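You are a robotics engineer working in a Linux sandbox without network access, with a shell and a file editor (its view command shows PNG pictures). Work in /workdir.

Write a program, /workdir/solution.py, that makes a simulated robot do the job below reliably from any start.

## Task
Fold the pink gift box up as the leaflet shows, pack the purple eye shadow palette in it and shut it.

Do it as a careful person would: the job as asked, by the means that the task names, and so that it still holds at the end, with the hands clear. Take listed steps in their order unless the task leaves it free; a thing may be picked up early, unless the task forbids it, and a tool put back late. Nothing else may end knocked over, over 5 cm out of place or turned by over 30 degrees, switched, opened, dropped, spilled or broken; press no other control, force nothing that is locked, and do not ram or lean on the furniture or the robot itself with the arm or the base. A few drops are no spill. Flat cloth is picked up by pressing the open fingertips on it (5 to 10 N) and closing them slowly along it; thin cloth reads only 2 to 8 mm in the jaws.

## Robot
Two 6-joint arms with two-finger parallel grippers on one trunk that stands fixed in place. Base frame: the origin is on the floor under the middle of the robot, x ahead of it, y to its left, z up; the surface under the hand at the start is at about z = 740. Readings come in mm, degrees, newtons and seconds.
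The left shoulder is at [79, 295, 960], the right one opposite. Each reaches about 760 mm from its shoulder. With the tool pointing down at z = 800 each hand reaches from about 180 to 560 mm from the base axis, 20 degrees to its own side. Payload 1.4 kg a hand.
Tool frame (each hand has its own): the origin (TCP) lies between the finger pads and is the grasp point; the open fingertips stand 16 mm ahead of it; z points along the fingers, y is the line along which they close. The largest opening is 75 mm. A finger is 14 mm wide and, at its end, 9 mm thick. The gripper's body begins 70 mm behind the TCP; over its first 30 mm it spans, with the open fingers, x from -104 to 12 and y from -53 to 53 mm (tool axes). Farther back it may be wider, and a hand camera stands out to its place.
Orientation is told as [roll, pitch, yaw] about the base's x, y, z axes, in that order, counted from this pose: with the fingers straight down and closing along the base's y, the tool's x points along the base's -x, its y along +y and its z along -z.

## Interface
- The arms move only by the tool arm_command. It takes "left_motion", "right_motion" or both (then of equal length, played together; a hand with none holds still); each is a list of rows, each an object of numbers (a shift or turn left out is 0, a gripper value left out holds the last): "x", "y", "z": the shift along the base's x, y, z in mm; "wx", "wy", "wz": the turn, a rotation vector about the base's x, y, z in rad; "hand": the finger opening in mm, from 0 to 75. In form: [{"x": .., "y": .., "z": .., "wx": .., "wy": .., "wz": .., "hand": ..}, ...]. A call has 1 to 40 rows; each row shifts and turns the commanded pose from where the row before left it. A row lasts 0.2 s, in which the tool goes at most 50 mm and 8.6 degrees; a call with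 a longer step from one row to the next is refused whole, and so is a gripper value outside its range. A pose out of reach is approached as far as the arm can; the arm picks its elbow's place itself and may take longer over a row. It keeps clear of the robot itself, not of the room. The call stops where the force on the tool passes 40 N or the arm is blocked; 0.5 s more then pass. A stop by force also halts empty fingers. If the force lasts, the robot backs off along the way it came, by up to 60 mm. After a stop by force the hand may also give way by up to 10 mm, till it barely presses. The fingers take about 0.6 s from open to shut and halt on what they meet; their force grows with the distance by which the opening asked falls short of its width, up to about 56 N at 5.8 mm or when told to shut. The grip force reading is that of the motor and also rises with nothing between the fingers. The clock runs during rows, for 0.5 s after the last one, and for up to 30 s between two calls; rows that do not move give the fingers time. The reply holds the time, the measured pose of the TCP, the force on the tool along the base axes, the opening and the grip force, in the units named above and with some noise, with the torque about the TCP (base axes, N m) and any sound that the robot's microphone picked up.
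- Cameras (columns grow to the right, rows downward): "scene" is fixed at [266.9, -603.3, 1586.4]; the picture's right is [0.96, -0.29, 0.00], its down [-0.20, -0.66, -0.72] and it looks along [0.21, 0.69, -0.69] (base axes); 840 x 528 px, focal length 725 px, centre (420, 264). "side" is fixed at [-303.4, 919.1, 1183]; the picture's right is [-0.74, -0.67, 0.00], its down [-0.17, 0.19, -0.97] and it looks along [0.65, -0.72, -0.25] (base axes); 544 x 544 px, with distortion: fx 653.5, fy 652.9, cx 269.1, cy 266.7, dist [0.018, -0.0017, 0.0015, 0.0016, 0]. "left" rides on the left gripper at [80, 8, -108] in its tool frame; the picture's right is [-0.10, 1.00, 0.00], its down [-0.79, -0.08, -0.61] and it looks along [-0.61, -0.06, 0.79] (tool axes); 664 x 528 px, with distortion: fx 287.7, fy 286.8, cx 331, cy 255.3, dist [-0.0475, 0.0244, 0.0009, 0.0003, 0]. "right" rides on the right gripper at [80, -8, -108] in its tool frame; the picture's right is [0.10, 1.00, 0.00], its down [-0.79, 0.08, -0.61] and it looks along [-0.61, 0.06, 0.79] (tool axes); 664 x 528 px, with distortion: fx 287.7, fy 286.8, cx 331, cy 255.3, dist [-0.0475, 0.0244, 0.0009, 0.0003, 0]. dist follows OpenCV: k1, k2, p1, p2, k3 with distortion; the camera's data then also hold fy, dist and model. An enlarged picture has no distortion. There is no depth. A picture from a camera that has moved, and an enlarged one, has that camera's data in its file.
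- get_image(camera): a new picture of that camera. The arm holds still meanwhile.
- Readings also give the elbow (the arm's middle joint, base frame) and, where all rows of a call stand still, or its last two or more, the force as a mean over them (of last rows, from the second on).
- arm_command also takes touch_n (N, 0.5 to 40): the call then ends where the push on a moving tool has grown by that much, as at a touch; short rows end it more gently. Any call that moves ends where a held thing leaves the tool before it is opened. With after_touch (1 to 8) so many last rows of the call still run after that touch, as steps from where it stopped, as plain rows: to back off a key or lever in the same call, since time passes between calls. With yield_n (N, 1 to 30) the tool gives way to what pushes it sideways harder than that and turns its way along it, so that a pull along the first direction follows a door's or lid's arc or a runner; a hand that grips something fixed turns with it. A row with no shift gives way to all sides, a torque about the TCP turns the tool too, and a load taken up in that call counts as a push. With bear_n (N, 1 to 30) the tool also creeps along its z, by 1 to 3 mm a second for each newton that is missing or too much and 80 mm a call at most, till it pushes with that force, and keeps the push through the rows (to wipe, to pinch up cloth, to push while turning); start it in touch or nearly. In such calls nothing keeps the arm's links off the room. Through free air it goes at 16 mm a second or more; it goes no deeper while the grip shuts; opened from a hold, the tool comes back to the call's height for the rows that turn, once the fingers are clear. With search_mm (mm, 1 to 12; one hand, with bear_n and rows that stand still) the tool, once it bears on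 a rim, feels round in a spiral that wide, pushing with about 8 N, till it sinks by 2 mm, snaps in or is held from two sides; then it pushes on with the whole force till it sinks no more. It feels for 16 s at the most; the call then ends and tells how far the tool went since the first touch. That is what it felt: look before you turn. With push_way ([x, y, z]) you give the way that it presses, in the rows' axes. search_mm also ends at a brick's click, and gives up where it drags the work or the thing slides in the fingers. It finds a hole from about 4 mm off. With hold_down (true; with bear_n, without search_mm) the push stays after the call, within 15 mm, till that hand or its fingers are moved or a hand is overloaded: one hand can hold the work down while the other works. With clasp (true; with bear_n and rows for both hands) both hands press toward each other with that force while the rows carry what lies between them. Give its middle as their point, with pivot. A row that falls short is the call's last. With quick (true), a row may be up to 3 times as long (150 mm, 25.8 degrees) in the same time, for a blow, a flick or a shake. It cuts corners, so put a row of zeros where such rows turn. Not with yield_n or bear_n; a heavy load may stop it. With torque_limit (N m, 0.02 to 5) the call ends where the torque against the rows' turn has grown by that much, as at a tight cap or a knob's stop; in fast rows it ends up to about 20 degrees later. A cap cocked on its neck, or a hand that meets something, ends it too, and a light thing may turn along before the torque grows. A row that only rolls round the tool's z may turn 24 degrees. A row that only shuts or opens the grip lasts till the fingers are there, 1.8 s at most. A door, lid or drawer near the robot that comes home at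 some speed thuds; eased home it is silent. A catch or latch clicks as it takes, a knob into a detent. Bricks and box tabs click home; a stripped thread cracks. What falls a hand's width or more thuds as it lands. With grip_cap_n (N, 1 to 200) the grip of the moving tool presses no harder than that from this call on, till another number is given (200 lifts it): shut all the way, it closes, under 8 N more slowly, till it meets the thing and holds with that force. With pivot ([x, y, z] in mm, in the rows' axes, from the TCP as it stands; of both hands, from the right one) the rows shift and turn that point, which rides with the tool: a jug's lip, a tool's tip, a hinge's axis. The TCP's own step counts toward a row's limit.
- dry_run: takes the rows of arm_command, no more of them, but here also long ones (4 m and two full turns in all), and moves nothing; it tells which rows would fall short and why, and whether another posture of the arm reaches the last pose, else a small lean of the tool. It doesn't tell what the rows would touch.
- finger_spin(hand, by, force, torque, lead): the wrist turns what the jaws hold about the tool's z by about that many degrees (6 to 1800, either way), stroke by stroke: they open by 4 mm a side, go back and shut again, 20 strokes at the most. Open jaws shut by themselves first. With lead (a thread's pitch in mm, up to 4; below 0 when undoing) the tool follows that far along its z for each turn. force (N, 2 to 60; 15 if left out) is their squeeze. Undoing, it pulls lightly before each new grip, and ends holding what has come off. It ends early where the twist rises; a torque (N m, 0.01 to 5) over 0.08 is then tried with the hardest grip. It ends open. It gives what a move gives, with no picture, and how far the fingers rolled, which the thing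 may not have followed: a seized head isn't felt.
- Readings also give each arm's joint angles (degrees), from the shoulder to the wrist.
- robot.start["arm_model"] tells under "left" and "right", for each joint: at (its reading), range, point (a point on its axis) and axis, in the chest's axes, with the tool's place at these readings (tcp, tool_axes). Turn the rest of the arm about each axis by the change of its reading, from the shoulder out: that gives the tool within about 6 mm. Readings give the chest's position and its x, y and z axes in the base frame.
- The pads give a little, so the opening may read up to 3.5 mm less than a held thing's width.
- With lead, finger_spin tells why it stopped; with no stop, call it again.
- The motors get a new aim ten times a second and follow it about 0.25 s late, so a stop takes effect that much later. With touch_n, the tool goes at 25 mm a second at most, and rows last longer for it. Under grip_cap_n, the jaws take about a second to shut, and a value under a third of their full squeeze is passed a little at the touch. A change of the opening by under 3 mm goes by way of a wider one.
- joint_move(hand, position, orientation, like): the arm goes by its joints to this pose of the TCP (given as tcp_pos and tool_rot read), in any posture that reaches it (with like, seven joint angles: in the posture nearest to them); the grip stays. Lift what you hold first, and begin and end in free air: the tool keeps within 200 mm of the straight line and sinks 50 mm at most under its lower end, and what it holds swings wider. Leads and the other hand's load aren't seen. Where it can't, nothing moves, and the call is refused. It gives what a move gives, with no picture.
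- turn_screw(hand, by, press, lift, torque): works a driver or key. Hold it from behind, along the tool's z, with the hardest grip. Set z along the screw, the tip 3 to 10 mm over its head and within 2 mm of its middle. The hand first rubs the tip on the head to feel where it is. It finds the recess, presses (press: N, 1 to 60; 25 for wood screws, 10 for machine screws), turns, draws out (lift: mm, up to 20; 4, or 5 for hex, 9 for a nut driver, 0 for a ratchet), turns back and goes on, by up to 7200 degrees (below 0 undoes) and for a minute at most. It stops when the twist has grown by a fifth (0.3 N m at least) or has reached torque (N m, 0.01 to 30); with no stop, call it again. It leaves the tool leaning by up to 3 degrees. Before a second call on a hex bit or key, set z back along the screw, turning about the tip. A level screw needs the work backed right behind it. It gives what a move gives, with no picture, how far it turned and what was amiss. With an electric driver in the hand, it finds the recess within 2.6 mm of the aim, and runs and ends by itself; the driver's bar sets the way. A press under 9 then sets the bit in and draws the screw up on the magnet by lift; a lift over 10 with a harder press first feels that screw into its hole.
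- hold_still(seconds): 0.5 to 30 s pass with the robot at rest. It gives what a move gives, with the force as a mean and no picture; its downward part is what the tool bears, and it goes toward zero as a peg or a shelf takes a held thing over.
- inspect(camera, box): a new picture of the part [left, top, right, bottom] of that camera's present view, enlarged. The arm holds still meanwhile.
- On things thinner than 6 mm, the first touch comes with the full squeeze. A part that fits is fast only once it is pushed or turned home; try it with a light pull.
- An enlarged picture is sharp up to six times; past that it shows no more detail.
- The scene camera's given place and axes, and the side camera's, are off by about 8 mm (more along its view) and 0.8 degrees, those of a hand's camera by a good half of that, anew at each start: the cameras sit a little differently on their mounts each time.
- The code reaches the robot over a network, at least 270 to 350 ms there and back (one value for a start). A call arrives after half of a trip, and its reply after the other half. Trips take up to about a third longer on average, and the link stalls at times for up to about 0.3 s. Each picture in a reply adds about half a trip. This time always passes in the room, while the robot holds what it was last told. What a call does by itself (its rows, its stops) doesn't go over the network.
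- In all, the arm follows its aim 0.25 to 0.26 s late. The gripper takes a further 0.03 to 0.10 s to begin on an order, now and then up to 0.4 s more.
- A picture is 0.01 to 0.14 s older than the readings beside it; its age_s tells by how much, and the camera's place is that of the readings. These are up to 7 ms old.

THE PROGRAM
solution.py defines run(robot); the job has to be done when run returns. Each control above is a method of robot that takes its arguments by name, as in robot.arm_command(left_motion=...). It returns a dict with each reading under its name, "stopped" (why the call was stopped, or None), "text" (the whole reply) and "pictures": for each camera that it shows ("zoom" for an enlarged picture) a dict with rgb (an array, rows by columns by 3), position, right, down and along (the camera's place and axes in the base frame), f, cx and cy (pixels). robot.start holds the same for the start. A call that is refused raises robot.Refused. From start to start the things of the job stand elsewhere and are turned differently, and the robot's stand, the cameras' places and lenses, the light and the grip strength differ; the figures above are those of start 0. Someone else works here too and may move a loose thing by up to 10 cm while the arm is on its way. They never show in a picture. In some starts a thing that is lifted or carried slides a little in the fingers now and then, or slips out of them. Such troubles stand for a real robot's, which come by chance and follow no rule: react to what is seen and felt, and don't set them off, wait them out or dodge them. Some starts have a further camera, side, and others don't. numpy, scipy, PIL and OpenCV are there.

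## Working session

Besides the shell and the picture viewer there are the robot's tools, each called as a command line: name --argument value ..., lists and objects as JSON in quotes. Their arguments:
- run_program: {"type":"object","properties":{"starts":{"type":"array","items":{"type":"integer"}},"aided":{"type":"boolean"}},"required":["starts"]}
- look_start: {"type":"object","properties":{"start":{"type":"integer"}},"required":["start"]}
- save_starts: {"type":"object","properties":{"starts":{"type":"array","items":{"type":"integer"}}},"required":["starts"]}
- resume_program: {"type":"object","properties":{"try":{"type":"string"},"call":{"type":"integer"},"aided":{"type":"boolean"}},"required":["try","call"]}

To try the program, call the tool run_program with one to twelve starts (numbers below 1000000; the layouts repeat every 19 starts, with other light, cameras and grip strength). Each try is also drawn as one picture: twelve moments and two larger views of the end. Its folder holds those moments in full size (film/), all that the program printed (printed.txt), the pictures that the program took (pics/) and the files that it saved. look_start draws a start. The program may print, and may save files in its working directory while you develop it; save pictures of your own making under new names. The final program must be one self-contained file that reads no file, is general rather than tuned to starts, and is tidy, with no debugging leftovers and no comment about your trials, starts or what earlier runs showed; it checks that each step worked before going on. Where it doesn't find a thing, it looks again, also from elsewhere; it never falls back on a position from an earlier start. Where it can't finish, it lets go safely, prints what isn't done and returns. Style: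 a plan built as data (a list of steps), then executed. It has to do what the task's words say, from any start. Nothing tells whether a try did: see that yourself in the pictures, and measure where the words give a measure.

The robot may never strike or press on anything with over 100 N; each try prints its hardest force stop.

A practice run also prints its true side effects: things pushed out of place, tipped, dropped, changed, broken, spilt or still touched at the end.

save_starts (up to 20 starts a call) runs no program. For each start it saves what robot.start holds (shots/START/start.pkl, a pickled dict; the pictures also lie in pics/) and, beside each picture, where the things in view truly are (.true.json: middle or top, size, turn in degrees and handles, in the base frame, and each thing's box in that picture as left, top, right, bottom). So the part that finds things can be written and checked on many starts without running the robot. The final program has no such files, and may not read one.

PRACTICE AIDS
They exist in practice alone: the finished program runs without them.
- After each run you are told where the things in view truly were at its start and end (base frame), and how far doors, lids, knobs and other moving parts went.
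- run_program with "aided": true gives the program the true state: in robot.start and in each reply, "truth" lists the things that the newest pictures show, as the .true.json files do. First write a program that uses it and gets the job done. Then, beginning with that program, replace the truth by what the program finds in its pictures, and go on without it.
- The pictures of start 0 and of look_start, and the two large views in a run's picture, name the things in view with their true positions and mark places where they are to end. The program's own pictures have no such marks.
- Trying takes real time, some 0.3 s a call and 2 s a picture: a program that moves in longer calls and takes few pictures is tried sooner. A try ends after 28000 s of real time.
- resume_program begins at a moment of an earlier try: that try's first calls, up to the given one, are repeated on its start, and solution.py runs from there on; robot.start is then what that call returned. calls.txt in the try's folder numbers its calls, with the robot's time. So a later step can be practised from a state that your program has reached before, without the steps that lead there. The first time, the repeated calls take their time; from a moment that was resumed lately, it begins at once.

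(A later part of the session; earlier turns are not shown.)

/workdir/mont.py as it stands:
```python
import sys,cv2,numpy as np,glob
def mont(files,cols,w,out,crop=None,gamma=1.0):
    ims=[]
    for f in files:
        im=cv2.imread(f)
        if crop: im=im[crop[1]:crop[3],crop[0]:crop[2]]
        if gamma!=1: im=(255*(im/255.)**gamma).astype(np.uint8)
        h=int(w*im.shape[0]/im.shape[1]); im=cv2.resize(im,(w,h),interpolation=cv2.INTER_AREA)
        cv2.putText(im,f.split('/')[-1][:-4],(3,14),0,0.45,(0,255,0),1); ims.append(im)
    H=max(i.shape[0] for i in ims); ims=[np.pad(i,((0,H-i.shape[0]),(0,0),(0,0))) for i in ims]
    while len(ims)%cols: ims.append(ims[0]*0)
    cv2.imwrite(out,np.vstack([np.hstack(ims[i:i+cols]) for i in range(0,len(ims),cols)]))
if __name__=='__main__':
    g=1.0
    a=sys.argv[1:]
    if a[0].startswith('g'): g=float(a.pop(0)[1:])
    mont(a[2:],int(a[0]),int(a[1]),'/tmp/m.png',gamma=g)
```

View /tmp/m.png

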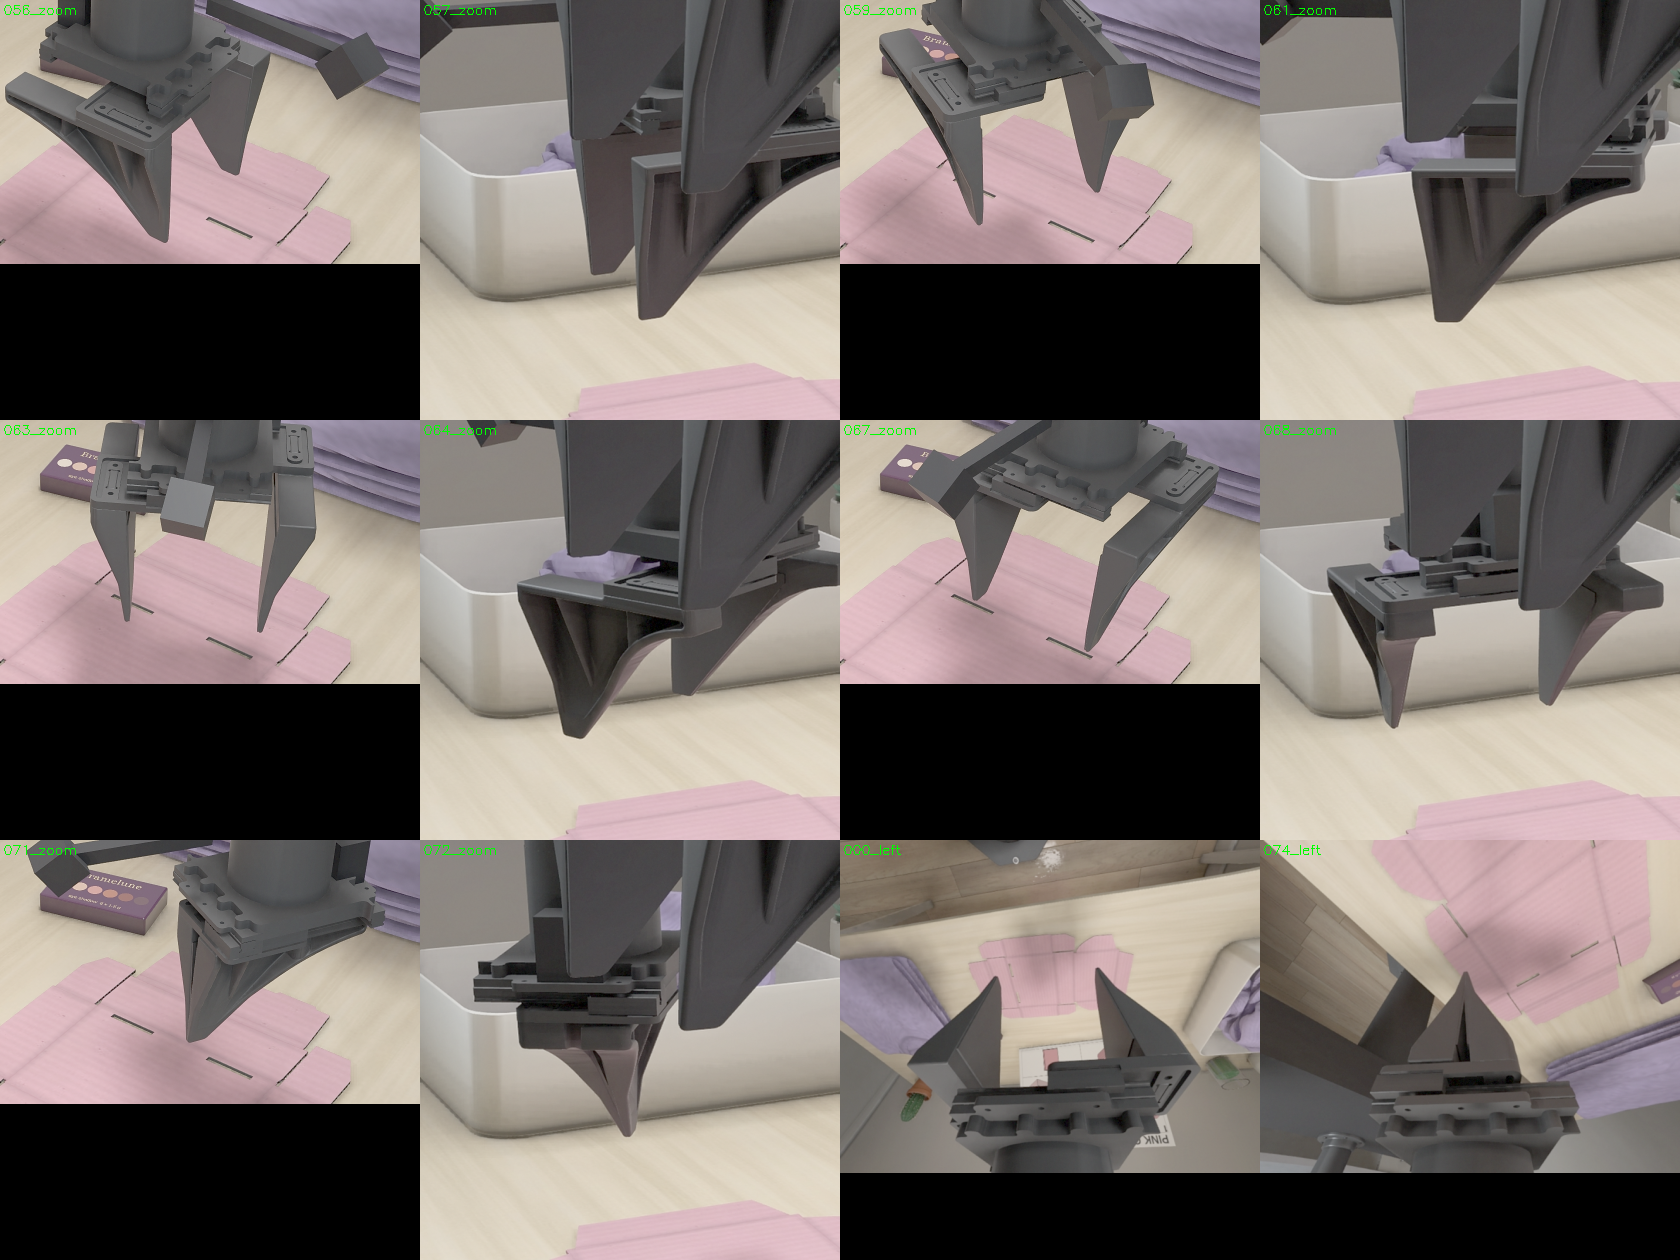

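```bash
cd /workdir; cat > /tmp/rect.py <<'EOF'
import json,numpy as np,cv2,sys
from scipy.optimize import least_squares
def load(p):
    c=json.load(open(p+'.json')); return cv2.imread(p+'.png'),c
def proj(c,P):
    d=P-np.array(c['position']); z=d@np.array(c['along']); return np.stack([c['cx']+c['f']*(d@np.array(c['right']))/z, c['cy']+c.get('fy',c['f'])*(d@np.array(c['down']))/z],-1)
im,c=load('runs/002_start0/pics/006_zoom')
S=3.5
xs,ys=np.meshgrid(np.arange(-160,160,1/S),np.arange(280,-190,-1/S))
th=np.radians(116); P=np.stack([512+xs*np.cos(th)-ys*np.sin(th),181+xs*np.sin(th)+ys*np.cos(th),742+0*xs],-1)
uv=proj(c,P).astype(np.float32)
o=cv2.remap(im,uv[...,0],uv[...,1],cv2.INTER_CUBIC)
cv2.imwrite('/tmp/r.png',np.rot90(o))
EOF
python3 /tmp/rect.py
```

```text
(no output)
```

View /tmp/r.png

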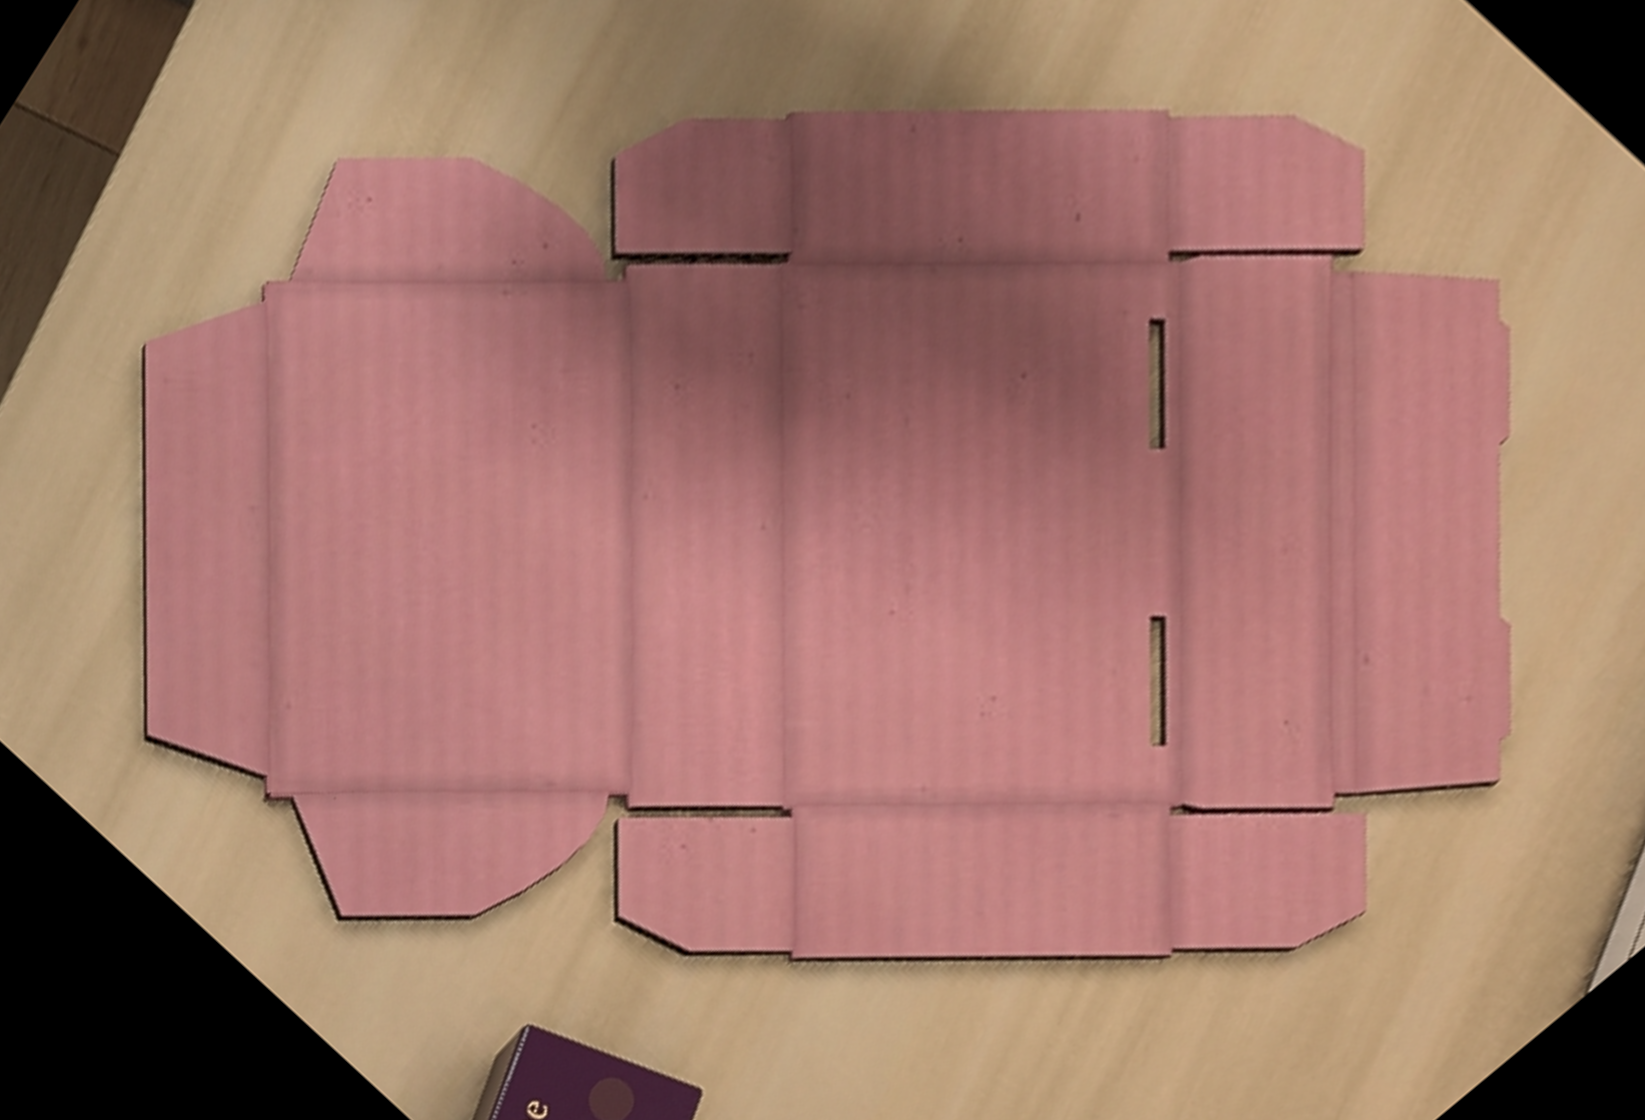

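```bash
cd /workdir
cat > xlib.py <<'EOF'
import numpy as np, cv2, time, pickle
from scipy.spatial.transform import Rotation as Ro
R0=np.diag([-1.,1,-1])
def rot(rpy): return Ro.from_euler('xyz',rpy,degrees=True).as_matrix()@R0
def Rz(a): return Ro.from_euler('z',a,degrees=True).as_matrix()
def Rx(a): return Ro.from_euler('x',a,degrees=True).as_matrix()
def Ry(a): return Ro.from_euler('y',a,degrees=True).as_matrix()
def A(*a): return np.array(a,float)
def proj(pic,p):
    d=np.array(p)-pic['position']; z=d@pic['along']
    return pic['cx']+pic['f']*(d@pic['right'])/z, pic['cy']+pic['f']*(d@pic['down'])/z
class X:
    def __init__(s,robot):
        s.r=robot; s.last=robot.start; s.p={}; s.R={}; s.truth={}; s.cams=dict(robot.start.get('pictures',{}))
        s.upd(robot.start)
        for h in('left','right'): s.sync(h)
    def sync(s,h): s.p[h]=A(*s.last[h+'_tcp_pos']); s.R[h]=rot(s.last[h+'_tool_rot'])
    def upd(s,r):
        if 'left_tcp_pos' in r: s.last=r
        for t in r.get('truth',[]): s.truth[t['name'].replace('pink gift box ','').replace('pink gift box','box')]=t
    def mp(s,h): return A(*s.last[h+'_tcp_pos'])
    def mR(s,h): return rot(s.last[h+'_tool_rot'])
    def F(s,h): return A(*s.last.get(h+'_mean force',s.last[h+'_ft_force']))
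    def path(s,h,poses,step=25,hand=None,tip=A(0,0,0),**k):
        rows=[]; p,R=s.p[h],s.R[h]
        for q,Q in poses:
            Q=R if Q is None else Q
            q=q-Q@tip; w=Ro.from_matrix(Q@R.T).as_rotvec()
            n=int(max(1,np.ceil(np.linalg.norm(q-p)/step),np.ceil(np.linalg.norm(w)/0.13)))
            p0,Ra=p+R@tip,R
            for i in range(1,n+1):
                Ri=Ro.from_rotvec(w*i/n).as_matrix()@Ra; pi=p0+(q+Q@tip-p0)*i/n-Ri@tip
                d=dict(zip(['x','y','z','wx','wy','wz'],map(float,np.r_[pi-p,w/n])))
                if hand is not None: d['hand']=float(hand)
                rows.append(d); p,R=pi,Ri
        for i in range(0,len(rows),40):
            r=s.r.arm_command(**{h+'_motion':rows[i:i+40]},**k); s.upd(r)
            if r['stopped']: s.sync(h); return r
        s.p[h],s.R[h]=p,R
        return r
    def go(s,h,p,R=None,**k): return s.path(h,[(p,R)],**k)
    def by(s,h,d,**k): return s.go(h,s.p[h]+d,**k)
    def ang(s,*ns): return [s.truth[n]['now'] if n in s.truth else None for n in ns]
    def box(s):
        b=s.truth['box']; return A(*b['centre'][:2],740),Rz(b['yaw'])
    def zoom(s,cam,p,h=60):
        u,v=proj(s.cams[cam],p); r=s.r.inspect(camera=cam,box=[int(u-h*1.59),int(v-h),int(u+h*1.59),int(v+h)]); s.upd(r); return r
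    def pic(s,cam): r=s.r.get_image(camera=cam); s.upd(r); return r
EOF
cat > solution.py <<'EOF'
import sys; sys.path.insert(0,'/workdir')
from xlib import *
def run(robot):
    x=X(robot); c,B=x.box(); W=lambda *p: c+B@A(*p)
    def show(tag,h,tip):
        t=B.T@(x.mp(h)+x.mR(h)@tip-c); tc=B.T@(x.p[h]+x.R[h]@tip-c)
        print(tag,x.last['clock'],x.last['stopped'],'tip',t.round(1),'cmd',tc.round(1),'F',(B.T@x.F(h)).round(1),x.ang('right side','right front ear'),x.truth['box']['centre'],x.truth['box']['yaw'],x.truth['box']['tilt'])
    T=A(0,0,16)
    RL=B@Ry(-20)@Rz(90)@R0
    x.go('left',W(-45,0,30),RL,tip=T,hand=20); show('L above','left',T)
    for z in (12,8,6,4,2,0,-2,-4,-6,-8):
        x.go('left',W(-45,0,z),tip=T); show('L','left',T)
    RR=B@Ry(15)@Rz(90)@R0
    TR=A(0,-20,16)
    x.go('right',W(135,0,200),RR,tip=TR,hand=40)
    x.go('right',W(135,0,20),RR,tip=TR,hand=40)
    for z in (10,6,4,2,0,-2,-4):
        x.go('right',W(135,0,z),tip=TR); show('R','right',TR)
    x.pic('right')
    for u in (128,124,121,118,115,112,109):
        x.go('right',W(u,0,-3),tip=TR); show('Rin','right',TR)
    x.pic('right'); x.zoom('scene',W(100,0,10))
    for u,z in ((109,0),(109,3),(109,6),(108,10),(104,14)):
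        x.go('right',W(u,0,z),tip=TR); show('Rup','right',TR)
    x.pic('right')
    x.go('right',W(104,0,14),tip=TR,hand=75)
    x.go('right',W(104,0,14),tip=A(0,-37.5,16),hand=75)
    TR=A(0,-37.5,16)
    for u,z in ((96,18),(77,25),(60,25),(50,15),(48,7)):
        x.go('right',W(u+8,0,z),tip=TR,step=8)
        x.go('right',W(u,0,z),tip=TR,step=8); show('fold','right',TR)
        x.go('right',W(u+10,0,max(z,25)),tip=TR,step=8); show(' back','right',TR)
        x.go('right',W(125,0,max(z,15)),tip=TR,step=8); show(' free','right',TR)
        x.upd(robot.hold_still(seconds=2)); show(' free','right',TR)
    x.pic('right'); x.pic('scene')
    x.upd(robot.hold_still(seconds=10)); show(' free','right',TR)
EOF
```

```text
(no output)
```

run_program --starts '[9]' --aided true

```text
start 9: the program ran to its end; ended at 108 s after 66 calls; force stops 0; side effects: gift box is still touched; picture: runs/004_start9/film.png
truly, at the start (base frame, mm): pink gift box middle [454.0, 136.0, 741.0], turned -83.0 degrees; purple eye shadow palette middle [440.0, -57.0, 749.0], turned 33.0 degrees; pink gift box inside top [455.0, 136.0, 743.0], turned -83.0 degrees; pink gift box left front ear middle [362.0, 224.0, 741.0], turned to -0.0 degrees (shut 90.0, open 0.0); pink gift box wall top middle [351.0, 124.0, 741.0], turned to -0.0 degrees (shut 90.0, open 0.0); pink gift box front wall middle [376.0, 127.0, 741.0], turned to -0.0 degrees (shut 90.0, open 0.0); pink gift box inner wall middle [327.0, 121.0, 741.0], turned to 0.0 degrees (shut 90.0, open 0.0); pink gift box left side middle [442.0, 233.0, 741.0], turned to -0.0 degrees (shut 90.0, open 0.0); pink gift box right front ear middle [385.0, 29.0, 741.0], turned to -0.0 degrees (shut 90.0,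 open 0.0); pink gift box left back ear middle [519.0, 242.0, 741.0], turned to 0.0 degrees (shut 90.0, open 0.0); pink gift box back wall middle [531.0, 145.0, 741.0], turned to -0.0 degrees (shut 90.0, open 0.0); pink gift box right side middle [465.0, 38.0, 741.0], turned to -0.0 degrees (shut 90.0, open 0.0); folded lilac t-shirt middle [469.0, -334.0, 769.0], turned -89.0 degrees; folded lilac t-shirt middle [486.0, -329.0, 749.0], turned -91.0 degrees; pink gift box right back ear middle [542.0, 48.0, 741.0], turned to 0.0 degrees (shut 90.0, open 0.0); pink gift box left lid wing middle [596.0, 241.0, 741.0], turned to 0.0 degrees (shut 90.0, open 0.0)
truly, at the end (base frame, mm): pink gift box middle [454.0, 135.0, 741.0], turned -83.0 degrees; purple eye shadow palette middle [440.0, -28.0, 749.0], turned 8.0 degrees; pink gift box inside top [456.0, 136.0, 743.0], turned -83.0 degrees; pink gift box left side middle [443.0, 233.0, 741.0], turned to 0.0 degrees (shut 90.0, open 0.0); pink gift box right front ear middle [386.0, 29.0, 742.0], turned to -0.0 degrees (shut 90.0, open 0.0); pink gift box right side middle [465.0, 38.0, 742.0], turned to 0.0 degrees (shut 90.0, open 0.0); pink gift box front wall middle [376.0, 126.0, 742.0], turned to 0.0 degrees (shut 90.0, open 0.0); pink gift box left back ear middle [520.0, 242.0, 742.0], turned to 0.0 degrees (shut 90.0, open 0.0); pink gift box back wall middle [532.0, 145.0, 741.0], turned to 0.0 degrees (shut 90.0, open 0.0); pink gift box left front ear middle [363.0, 224.0, 742.0], turned to 0.0 degrees (shut 90.0, open 0.0); pink gift box wall top middle [352.0, 124.0, 742.0], turned to -0.0 degrees (shut 90.0, open 0.0); pink gift box inner wall middle [327.0, 121.0, 742.0], turned to -0.0 degrees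 (shut 90.0, open 0.0); pink gift box right back ear middle [542.0, 47.0, 741.0], turned to 0.0 degrees (shut 90.0, open 0.0); pink gift box left lid wing middle [597.0, 240.0, 741.0], turned to 0.0 degrees (shut 90.0, open 0.0); pink gift box lid middle [604.0, 153.0, 742.0], turned to -0.0 degrees (shut 90.0, open 0.0); pink gift box right lid wing middle [617.0, 66.0, 742.0], turned to -0.0 degrees (shut 90.0, open 0.0)
truly, parts that move: pink gift box left front ear turns from 90 (shut) to 0 (open) degrees: -0 at the start, -0 to -0 on the way, 0 at the end; pink gift box wall top turns from 90 (shut) to 0 (open) degrees: -0 at the start, -0 to -0 on the way, -0 at the end; pink gift box front wall turns from 90 (shut) to 0 (open) degrees: -0 at the start, -0 to -0 on the way, 0 at the end; pink gift box inner wall turns from 90 (shut) to 0 (open) degrees: 0 at the start, 0 to 0 on the way, -0 at the end; pink gift box left side turns from 90 (shut) to 0 (open) degrees: -0 at the start, -0 to -0 on the way, 0 at the end; pink gift box right front ear turns from 90 (shut) to 0 (open) degrees: -0 at the start, -0 to -0 on the way, -0 at the end; pink gift box left back ear turns from 90 (shut) to 0 (open) degrees: 0 at the start, 0 to 0 on the way, 0 at the end; pink gift box back wall turns from 90 (shut) to 0 (open) degrees: -0 at the start, -0 to -0 on the way, 0 at the end
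 23.2] cmd [96. -0. 18.] F [ 1.6 -1.6 -0.2] [0.0, -0.0] [454.0, 136.0, 741.0] -83.0 0
 back 49.5 None tip [177.  -43.3  25. ] cmd [106.   0.  25.] F [-2.9  4.8 -2.3] [0.0, -0.0] [454.0, 136.0, 741.0] -83.0 0
 free 51.0 None tip [196.3 -43.5  20.7] cmd [125.  -0.  18.] F [-2.5  1.8  0.6] [0.0, -0.0] [454.0, 136.0, 741.0] -83.0 0
 free 54.0 None tip [196.3 -43.5  20.6] cmd [125.  -0.  18.] F [-1.1  2.  -0.4] [0.0, -0.0] [454.0, 136.0, 741.0] -83.0 0
fold 57.4 None tip [149.3 -41.3  30.7] cmd [77.  0. 25.] F [ 2.  -2.9 -0.7] [0.0, -0.0] [454.0, 136.0, 741.0] -83.0 0
 back 58.7 None tip [158.1 -45.4  25.6] cmd [87. -0. 25.] F [-1.7  2.5  0.3] [0.0, -0.0] [454.0, 136.0, 741.0] -83.0 0
 free 60.6 None tip [196.1 -43.9  26.5] cmd [125.  -0.  25.] F [-1.6  2.5 -0.3] [0.0, -0.0] [454.0, 136.0, 741.0] -83.0 0
 free 63.5 None tip [196.1 -44.   26.4] cmd [125.  -0.  25.] F [-1.1  1.8 -0.4] [0.0, -0.0] [454.0, 136.0, 741.0] -83.0 0
fold 67.1 None tip [131.1 -42.5  30. ] cmd [60.  0. 25.] F [ 2.1 -2.1 -0.2] [0.0, -0.0] [454.0, 136.0, 741.0] -83.0 0
 back 68.3 None tip [141.3 -46.7  24.6] cmd [70. -0. 25.] F [-2.5  2.3 -0.6] [0.0, -0.0] [454.0, 136.0, 741.0] -83.0 0
 free 70.8 None tip [197.2 -45.   26. ] cmd [125.  -0.  25.] F [-0.9  1.6 -0.3] [0.0, -0.0] [454.0, 136.0, 741.0] -83.0 0
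 free 73.7 None tip [197.1 -45.1  25.9] cmd [125.  -0.  25.] F [-1.   1.8 -0.2] [0.0, -0.0] [454.0, 136.0, 741.0] -83.0 0
fold 77.6 None tip [122.1 -41.6  21. ] cmd [50.  0. 15.] F [ 2.9 -4.6 -0.5] [0.0, -0.0] [454.0, 136.0, 741.0] -83.0 0
 back 78.9 None tip [130.5 -44.   25.6] cmd [60.  0. 25.] F [-2.   3.4 -0.6] [0.0, -0.0] [454.0, 136.0, 741.0] -83.0 0
 free 81.6 None tip [192.6 -42.7  20.7] cmd [125.  -0.  15.] F [-1.5  3.1  1. ] [0.0, -0.0] [454.0, 136.0, 741.0] -83.0 0
 free 84.5 None tip [192.7 -42.8  20.6] cmd [125.  -0.  15.] F [-1.3  1.7  0.7] [0.0, -0.0] [454.0, 136.0, 741.0] -83.0 0
fold 88.5 None tip [133.5 -39.7  20.6] cmd [48.  0.  7.] F [ 4.5 -1.9  2.9] [-0.0, -0.0] [454.0, 136.0, 741.0] -83.0 0
 back 90.1 None tip [132.5 -42.7  24.8] cmd [58. -0. 25.] F [-1.   3.4  0.4] [0.0, -0.0] [454.0, 136.0, 741.0] -83.0 0
 free 92.8 None tip [194.4 -43.5  18. ] cmd [125.  -0.  15.] F [-2.6  4.6 -0.7] [0.0, -0.0] [454.0, 136.0, 741.0] -83.0 0
 free 95.7 None tip [194.4 -43.8  17.7] cmd [125.  -0.  15.] F [-0.6  1.3 -0.2] [0.0, -0.0] [454.0, 136.0, 741.0] -83.0 0
 free 107.8 None tip [194.7 -43.8  17.7] cmd [125.  -0.  15.] F [-0.7  1.2 -0.2] [0.0, -0.0] [454.0, 135.0, 741.0] -83.0 0
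```

```bash
cd /workdir; head -34 runs/004_start9/printed.txt | cut -c1-120; python3 mont.py g0.7 4 400 runs/004_start9/film/*.png
```

```text
L above 2.4 None tip [-46.2  -2.   31.2] cmd [-45.  -0.  30.] F [-0.3 -3.7  0. ] [-0.0, -0.0] [454.0, 136.0, 741.0] -83.
L 3.5 None tip [-45.7   1.1  13.5] cmd [-45.  -0.  12.] F [-0.2 -5.1  1.8] [-0.0, -0.0] [454.0, 136.0, 741.0] -83.0 0
L 4.6 None tip [-45.2   0.9   9.8] cmd [-45.  -0.   8.] F [-0.6 -4.   0.5] [-0.0, 0.0] [454.0, 136.0, 741.0] -83.0 0
L 5.8 None tip [-44.7   0.6  10. ] cmd [-45.  -0.   6.] F [-0.6 -0.2  1.8] [0.0, 0.0] [454.0, 136.0, 741.0] -83.0 0
L 6.9 None tip [-45.    0.9   9.7] cmd [-45.  -0.   4.] F [-0.1 -1.3  2. ] [0.0, 0.0] [454.0, 136.0, 741.0] -83.0 0
L 8.1 None tip [-45.1   0.8   9.5] cmd [-45.  -0.   2.] F [-0.1  1.   3.6] [0.0, 0.0] [454.0, 136.0, 741.0] -83.0 0
L 9.2 None tip [-44.6   0.7   9. ] cmd [-45.  -0.   0.] F [-1.6 -1.   4.1] [0.0, 0.0] [454.0, 136.0, 741.0] -83.0 0
L 10.3 None tip [-44.4   0.6   8.7] cmd [-45.  -0.  -2.] F [-2.1 -4.9  5.5] [0.0, 0.0] [454.0, 136.0, 741.0] -83.0 0
L 11.4 None tip [-44.7   0.7   8.7] cmd [-45.  -0.  -4.] F [-0.2 -0.4  6.1] [0.0, 0.0] [454.0, 136.0, 741.0] -83.0 0
L 12.5 None tip [-44.1   0.6   8.6] cmd [-45.  -0.  -6.] F [-1.3 -3.1  6.3] [0.0, -0.0] [454.0, 136.0, 741.0] -83.0 0
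L 13.6 None tip [-43.9   0.6   8.7] cmd [-45.  -0.  -8.] F [-1.8 -2.9  7.6] [0.0, -0.0] [454.0, 136.0, 741.0] -83.0 0
R 21.5 None tip [205.1 -40.2  19.9] cmd [135.  -0.  10.] F [ 2.7 -4.8  4.6] [0.0, -0.0] [454.0, 136.0, 741.0] -83.0 0
R 22.6 None tip [205.7 -40.1  19.9] cmd [135.  -0.   6.] F [ 1.  -2.3  4.1] [0.0, -0.0] [454.0, 136.0, 741.0] -83.0 0
R 23.7 None tip [206.1 -39.5  20.1] cmd [135.  -0.   4.] F [0.  0.4 5.1] [0.0, -0.0] [454.0, 136.0, 741.0] -83.0 0
R 24.8 None tip [206.  -39.6  20. ] cmd [135.  -0.   2.] F [0.2 1.5 5.4] [0.0, -0.0] [454.0, 136.0, 741.0] -83.0 0
R 25.9 None tip [206.1 -39.6  19.9] cmd [135.  -0.   0.] F [-1.   1.1  5.8] [0.0, -0.0] [454.0, 136.0, 741.0] -83.0 0
R 26.9 None tip [206.3 -39.5  19.8] cmd [135.  -0.  -2.] F [1.3 1.3 7. ] [0.0, -0.0] [454.0, 136.0, 741.0] -83.0 0
R 28.0 None tip [206.3 -39.5  19.6] cmd [135.  -0.  -4.] F [ 0.6 -2.3  7.4] [0.0, -0.0] [454.0, 136.0, 741.0] -83.0 0
Rin 29.7 None tip [204.6 -40.4  19.7] cmd [128.   0.  -3.] F [ 3.  -4.1  7.6] [0.0, -0.0] [454.0, 136.0, 741.0] -83.0 0
Rin 30.8 None tip [198.5 -39.6  19.9] cmd [124.  -0.  -3.] F [ 1.9 -0.9  6.3] [0.0, -0.0] [454.0, 136.0, 741.0] -83.0 0
Rin 32.0 None tip [198.1 -39.6  19.9] cmd [121.   0.  -3.] F [ 3.1 -1.8  7.3] [0.0, -0.0] [454.0, 136.0, 741.0] -83.0 0
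Rin 33.0 None tip [197.2 -39.4  19.7] cmd [118.   0.  -3.] F [ 3.5 -2.3  8. ] [0.0, -0.0] [454.0, 136.0, 741.0] -83.0 0
Rin 34.1 None tip [194.6 -38.9  19.9] cmd [115.  -0.  -3.] F [3.2 2.  7.2] [0.0, -0.0] [454.0, 136.0, 741.0] -83.0 0
Rin 35.3 None tip [186.6 -39.   19.9] cmd [112.   0.  -3.] F [ 1.5 -2.1  6.9] [0.0, -0.0] [454.0, 136.0, 741.0] -83.0 0
Rin 36.5 None tip [186.4 -39.   20. ] cmd [109.  -0.  -3.] F [ 2.  -2.3  7.2] [0.0, -0.0] [454.0, 136.0, 741.0] -83.0 0
Rup 38.7 None tip [186.4 -39.   20.2] cmd [109.  -0.   0.] F [ 2.9 -2.1  6. ] [0.0, -0.0] [454.0, 136.0, 741.0] -83.0 0
Rup 39.8 None tip [186.2 -39.   20.3] cmd [109.  -0.   3.] F [ 1.8 -2.   6.1] [0.0, -0.0] [454.0, 136.0, 741.0] -83.0 0
Rup 40.9 None tip [186.3 -38.9  20.5] cmd [109.  -0.   6.] F [1.5 0.8 4.4] [0.0, -0.0] [454.0, 136.0, 741.0] -83.0 0
Rup 42.0 None tip [182.6 -40.3  20.8] cmd [108.  -0.  10.] F [ 0.9 -2.5  1.1] [0.0, -0.0] [454.0, 136.0, 741.0] -83.0 0
Rup 43.1 None tip [178.2 -39.4  21.8] cmd [104.  -0.  14.] F [ 1.3 -3.2  1.5] [0.0, -0.0] [454.0, 136.0, 741.0] -83.0 0
fold 48.2 None tip [167.3 -41.7  23.2] cmd [96. -0. 18.] F [ 1.6 -1.6 -0.2] [0.0, -0.0] [454.0, 136.0, 741.0] -83.0 0
 back 49.5 None tip [177.  -43.3  25. ] cmd [106.   0.  25.] F [-2.9  4.8 -2.3] [0.0, -0.0] [454.0, 136.0, 741.0] -83.0 
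 free 51.0 None tip [196.3 -43.5  20.7] cmd [125.  -0.  18.] F [-2.5  1.8  0.6] [0.0, -0.0] [454.0, 136.0, 741.0] -83.0 
 free 54.0 None tip [196.3 -43.5  20.6] cmd [125.  -0.  18.] F [-1.1  2.  -0.4] [0.0, -0.0] [454.0, 136.0, 741.0] -83.0 
```

View /tmp/m.png

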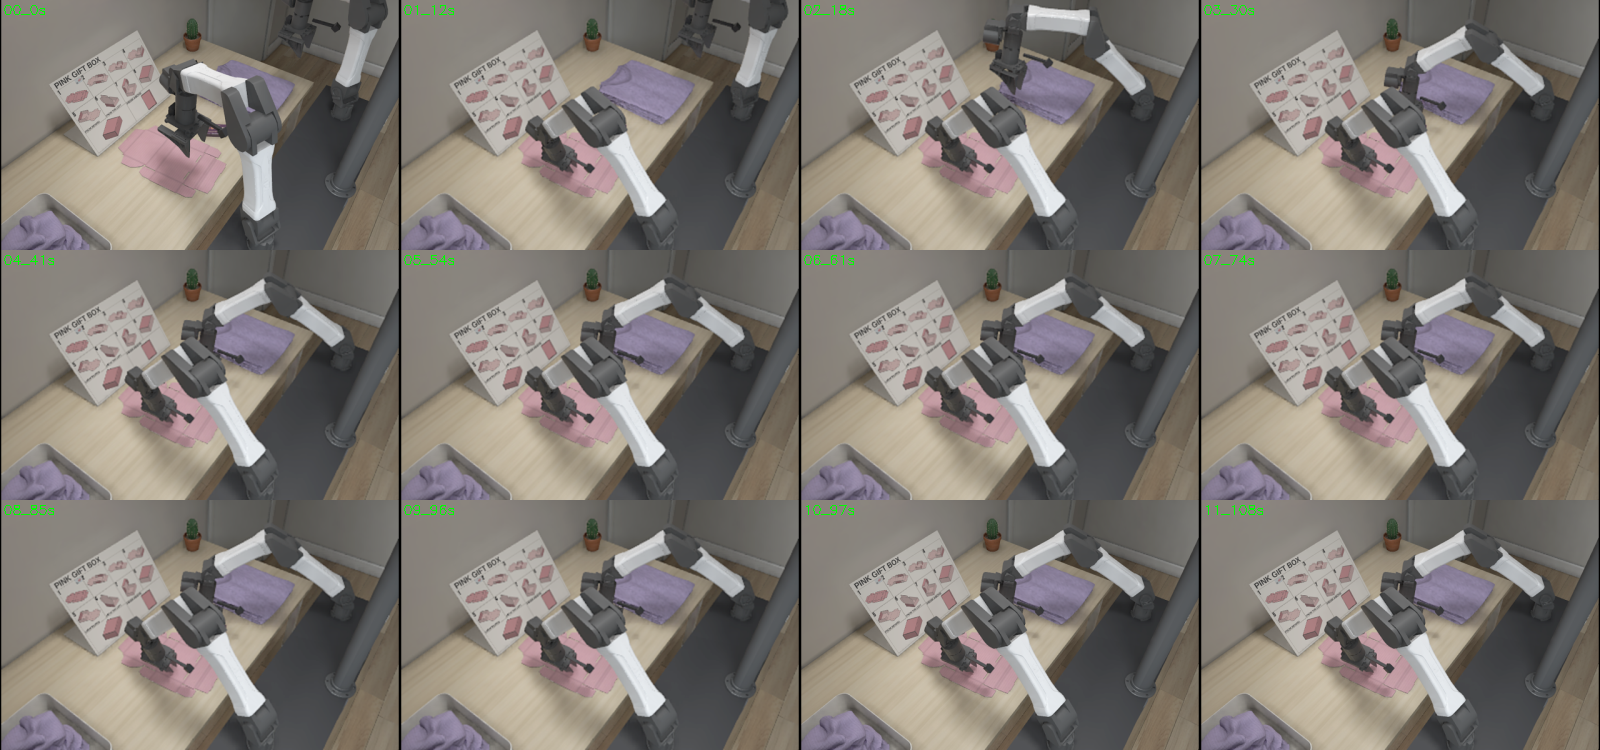

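```bash
cd /workdir; cat > /tmp/kin.py <<'EOF'
import pickle,numpy as np
import sys; sys.path.insert(0,'/workdir')
from xlib import *
for s in (0,1,2,5,9):
  st=pickle.load(open(f'shots/{s}/start.pkl','rb'))
  for h in('left','right'):
    m=st['arm_model'][h]; P=np.array(m['point']); a=np.array(m['axis']); T=np.array(m['tool_axes']).T; tcp=np.array(m['tcp'])
    q=m['at']; rad=np.cross(a[1],[0,0,1.])
    f=lambda v:(round(v@rad,1),round(v[2],1))
    u=P[3]-P[1]; fo=P[4]-P[3]
    pitch=np.radians(q[1]+q[3]+q[4]); d=np.sin(pitch)*rad+np.cos(pitch)*A(0,0,1)
    l5=(P[5]-P[4])@d; pw=P[4]+l5*d
    print(h,P[0],f(P[1]-P[0]),np.linalg.norm(u).round(1),round(np.degrees(np.arctan2(u@rad,u[2]))-q[1],2),np.linalg.norm(fo).round(1),round(np.degrees(np.arctan2(fo@rad,fo[2]))-q[1]-q[3],2),l5.round(1),(T.T@(tcp-pw)).round(1),(A(*st[h+'_tcp_pos'])-tcp).round(1), a[5].round(2),a[6].round(2))
EOF
python3 /tmp/kin.py
```

```text
left [ 60.  300.  -40.9] (np.float64(20.0), np.float64(40.9)) 264.1 0.02 252.2 -13.76 74.0 [ 43.9  -0.  166.3] [-1.0e-01  2.0e-01  9.6e+02] [ 0.97 -0.23  0.  ] [-0. -0.  1.]
right [  60.  -300.   -40.9] (np.float64(20.0), np.float64(40.9)) 264.0 0.0 252.2 -13.77 74.0 [ 44.1   0.  166.3] [2.000e-01 2.000e-01 9.599e+02] [-0.92  0.4  -0.01] [ 0.   -0.01 -1.  ]
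left [ 60.  300.  -40.9] (np.float64(20.0), np.float64(40.9)) 264.1 0.01 252.2 -13.74 74.0 [ 44.    0.  166.3] [-1.000e-01  2.000e-01  9.599e+02] [ 0.88 -0.48 -0.  ] [0. 0. 1.]
right [  60.  -300.   -40.9] (np.float64(20.0), np.float64(40.9)) 264.0 0.02 252.2 -13.75 74.0 [ 4.400e+01 -1.000e-01  1.662e+02] [-1.0e-01  1.0e-01  9.6e+02] [-0.88 -0.48 -0.  ] [ 0. -0. -1.]
left [ 60.  300.  -40.9] (np.float64(20.0), np.float64(40.9)) 264.0 -0.0 252.2 -13.76 74.0 [ 44.    0.  166.3] [ 1.000e-01 -1.000e-01  9.601e+02] [ 0.89 -0.46 -0.  ] [0.01 0.   1.  ]
right [  60.  -300.   -40.9] (np.float64(20.0), np.float64(40.9)) 264.0 -0.0 252.2 -13.75 73.9 [ 44.    0.  166.4] [ 0.000e+00 -1.000e-01  9.601e+02] [-0.84 -0.54 -0.01] [ 0.01  0.   -1.  ]
left [ 60.  300.  -40.9] (np.float64(20.0), np.float64(40.9)) 264.0 -0.01 252.2 -13.76 74.0 [ 44.   -0.  166.3] [  0.   0. 960.] [ 0.72 -0.7   0.  ] [-0.  0.  1.]
right [  60.  -300.   -40.9] (np.float64(20.0), np.float64(40.9)) 264.0 0.01 252.2 -13.78 74.0 [ 4.400e+01 -1.000e-01  1.663e+02] [-2.0e-01  0.0e+00  9.6e+02] [-0.87 -0.49  0.  ] [-0.  0. -1.]
left [ 60.  300.  -40.9] (np.float64(20.0), np.float64(40.9)) 264.0 -0.0 252.3 -13.75 74.0 [ 44.1  -0.  166.4] [0.000e+00 1.000e-01 9.601e+02] [ 0.95 -0.32 -0.01] [ 0. -0.  1.]
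right [  60.  -300.   -40.9] (np.float64(20.0), np.float64(40.9)) 264.0 0.0 252.2 -13.75 74.0 [ 44.    0.  166.3] [3.000e-01 0.000e+00 9.602e+02] [-0.9   0.43 -0.01] [ 0.   -0.01 -1.  ]
```

```bash
cd /workdir; cat >> xlib.py <<'EOF'

SG={'left':-1,'right':1}
LO=A(-148,-88,2,-88,-88,-118); HI=A(148,118,175,88,88,118)
def qread(h,j): s=SG[h]; return A(s*j[0],j[1],j[3],j[4],s*(j[5]-90),s*j[6])
def fk(h,q,full=False):
    Z=Rz(q[0]); e=lambda a: Z@A(np.sin(np.radians(a)),0,np.cos(np.radians(a)))
    p1=A(60,-300*SG[h],960); p2=p1+20*e(90); p3=p2+264*e(q[1]); p4=p3+252.2*e(q[1]+q[2]-13.76); pt=q[1]+q[2]+q[3]; p5=p4+74*e(pt)
    R5=Z@Ry(pt); R=R5@Rx(q[4])@Rz(q[5]); p=p5+R@A(44,0,166.3)
    if full: return p,R,[p1,p2,p3,p4,p5,p5],[A(0,0,1),Z[:,1],Z[:,1],Z[:,1],R5[:,0],R[:,2]]
    return p,R
def ik(h,p,R):
    w=p-R@A(44,0,166.3)-A(60,-300*SG[h],960); az=np.degrees(np.arctan2(w[1],w[0]))
    pt,b,c=Ro.from_matrix(Rz(-az)@R).as_euler('YXZ',degrees=True); pt%=360
    r=np.hypot(w[0],w[1])-20-74*np.sin(np.radians(pt)); z=w[2]-74*np.cos(np.radians(pt)); d=np.hypot(r,z)
    ce=(d*d-264**2-252.2**2)/(2*264*252.2)
    if abs(ce)>1: return None
    el=np.arccos(ce); q2=np.degrees(np.arctan2(r,z)-np.arctan2(252.2*np.sin(el),264+252.2*np.cos(el))); q3=np.degrees(el)+13.76
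    return A(az,q2,q3,pt-q2-q3,b,c)
def margin(h,p,R):
    q=ik(h,p,R)
    return -99 if q is None else min((q-LO).min(),(HI-q).min(),q[2]-25)
def jac(h,q):
    p,R,P,ax=fk(h,q,True); return np.array([np.r_[np.cross(a,p-o),a] for o,a in zip(P,ax)]).T
EOF
cat > /tmp/t.py <<'EOF'
import sys; sys.path.insert(0,'/workdir')
from xlib import *
for s in (0,1):
  st=pickle.load(open(f'shots/{s}/start.pkl','rb'))
  for h in('left','right'):
    q=qread(h,st[h+'_joint angles']); p,R=fk(h,q); print(p.round(1),st[h+'_tcp_pos'],q,ik(h,A(*st[h+'_tcp_pos']),rot(st[h+'_tool_rot'])).round(1))
EOF
python3 /tmp/t.py
python3 - <<'EOF'
import re
s=open('/workdir/xlib.py').read()
s=s.replace("                d=dict(zip(","                if margin(h,pi,Ri)<1: print('!! reach',h,pi.round(),ik(h,pi,Ri))\n                d=dict(zip(")
s=s.replace("if r['stopped']: s.sync(h); return r","LOG.append((h,{a:b for a,b in r.items() if a not in('pictures','truth')},p,R))\n            if r['stopped'] or 'short' in r['text']: print('STOP',[l for l in r['text'].split('\\n') if not l.startswith(('left_','right_','chest'))]); s.sync(h); return r")
s=s.replace("class X:","LOG=[]\nclass X:")
open('/workdir/xlib.py','w').write(s)
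s=open('/workdir/solution.py').read()
s=s.replace("W(135,0,200)","W(135,0,100)").replace("for z in (12,8,6,4,2,0,-2,-4,-6,-8)","for z in (12,0,-16)").replace("for z in (10,6,4,2,0,-2,-4)","for z in (12,8,5,2,0)")
s=s.replace("(128,124,121,118,115,112,109)","(128,124,121,118,115,112,109,106,103)").replace("W(u,0,-3)","W(u,0,0)").replace("((109,0),(109,3),(109,6),(108,10),(104,14))","((103,3),(103,6),(103,9),(103,12),(103,16))").replace("W(104,0,14)","W(103,0,16)")
s=s.replace("x.truth['box']['centre'],x.truth['box']['yaw'],x.truth['box']['tilt'])","x.truth['box']['centre'][:2])").replace("x.last['stopped'],","")
s+="    pickle.dump(LOG,open('log.pkl','wb'))\n"
open('/workdir/solution.py','w').write(s)
EOF
```

```text
[ 324.   226.9 1017.4] [323.9, 227.1, 1017.5] [-13.5  10.3  84.8  84.9  -0.3 -13.6] [-13.5  10.2  84.8  84.9  -0.3 -13.6]
[ 289.9 -419.5  952.7] [290.3, -419.5, 952.8] [-23.3   5.9 104.6  69.2   0.5 -23.2] [-23.2   5.9 104.5  69.2   0.6 -23.1]
[ 298.8  146.6 1022.8] [298.9, 147.0, 1022.8] [-28.4  11.8  81.8  86.5   0.2 -28.2] [-28.4  11.7  81.9  86.5   0.1 -28.2]
[ 301.5 -144.8 1007.3] [301.4, -144.7, 1007.0] [28.6 11.7 85.4 82.7  0.2 28.8] [28.6 11.8 85.4 82.7  0.2 28.8]
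```

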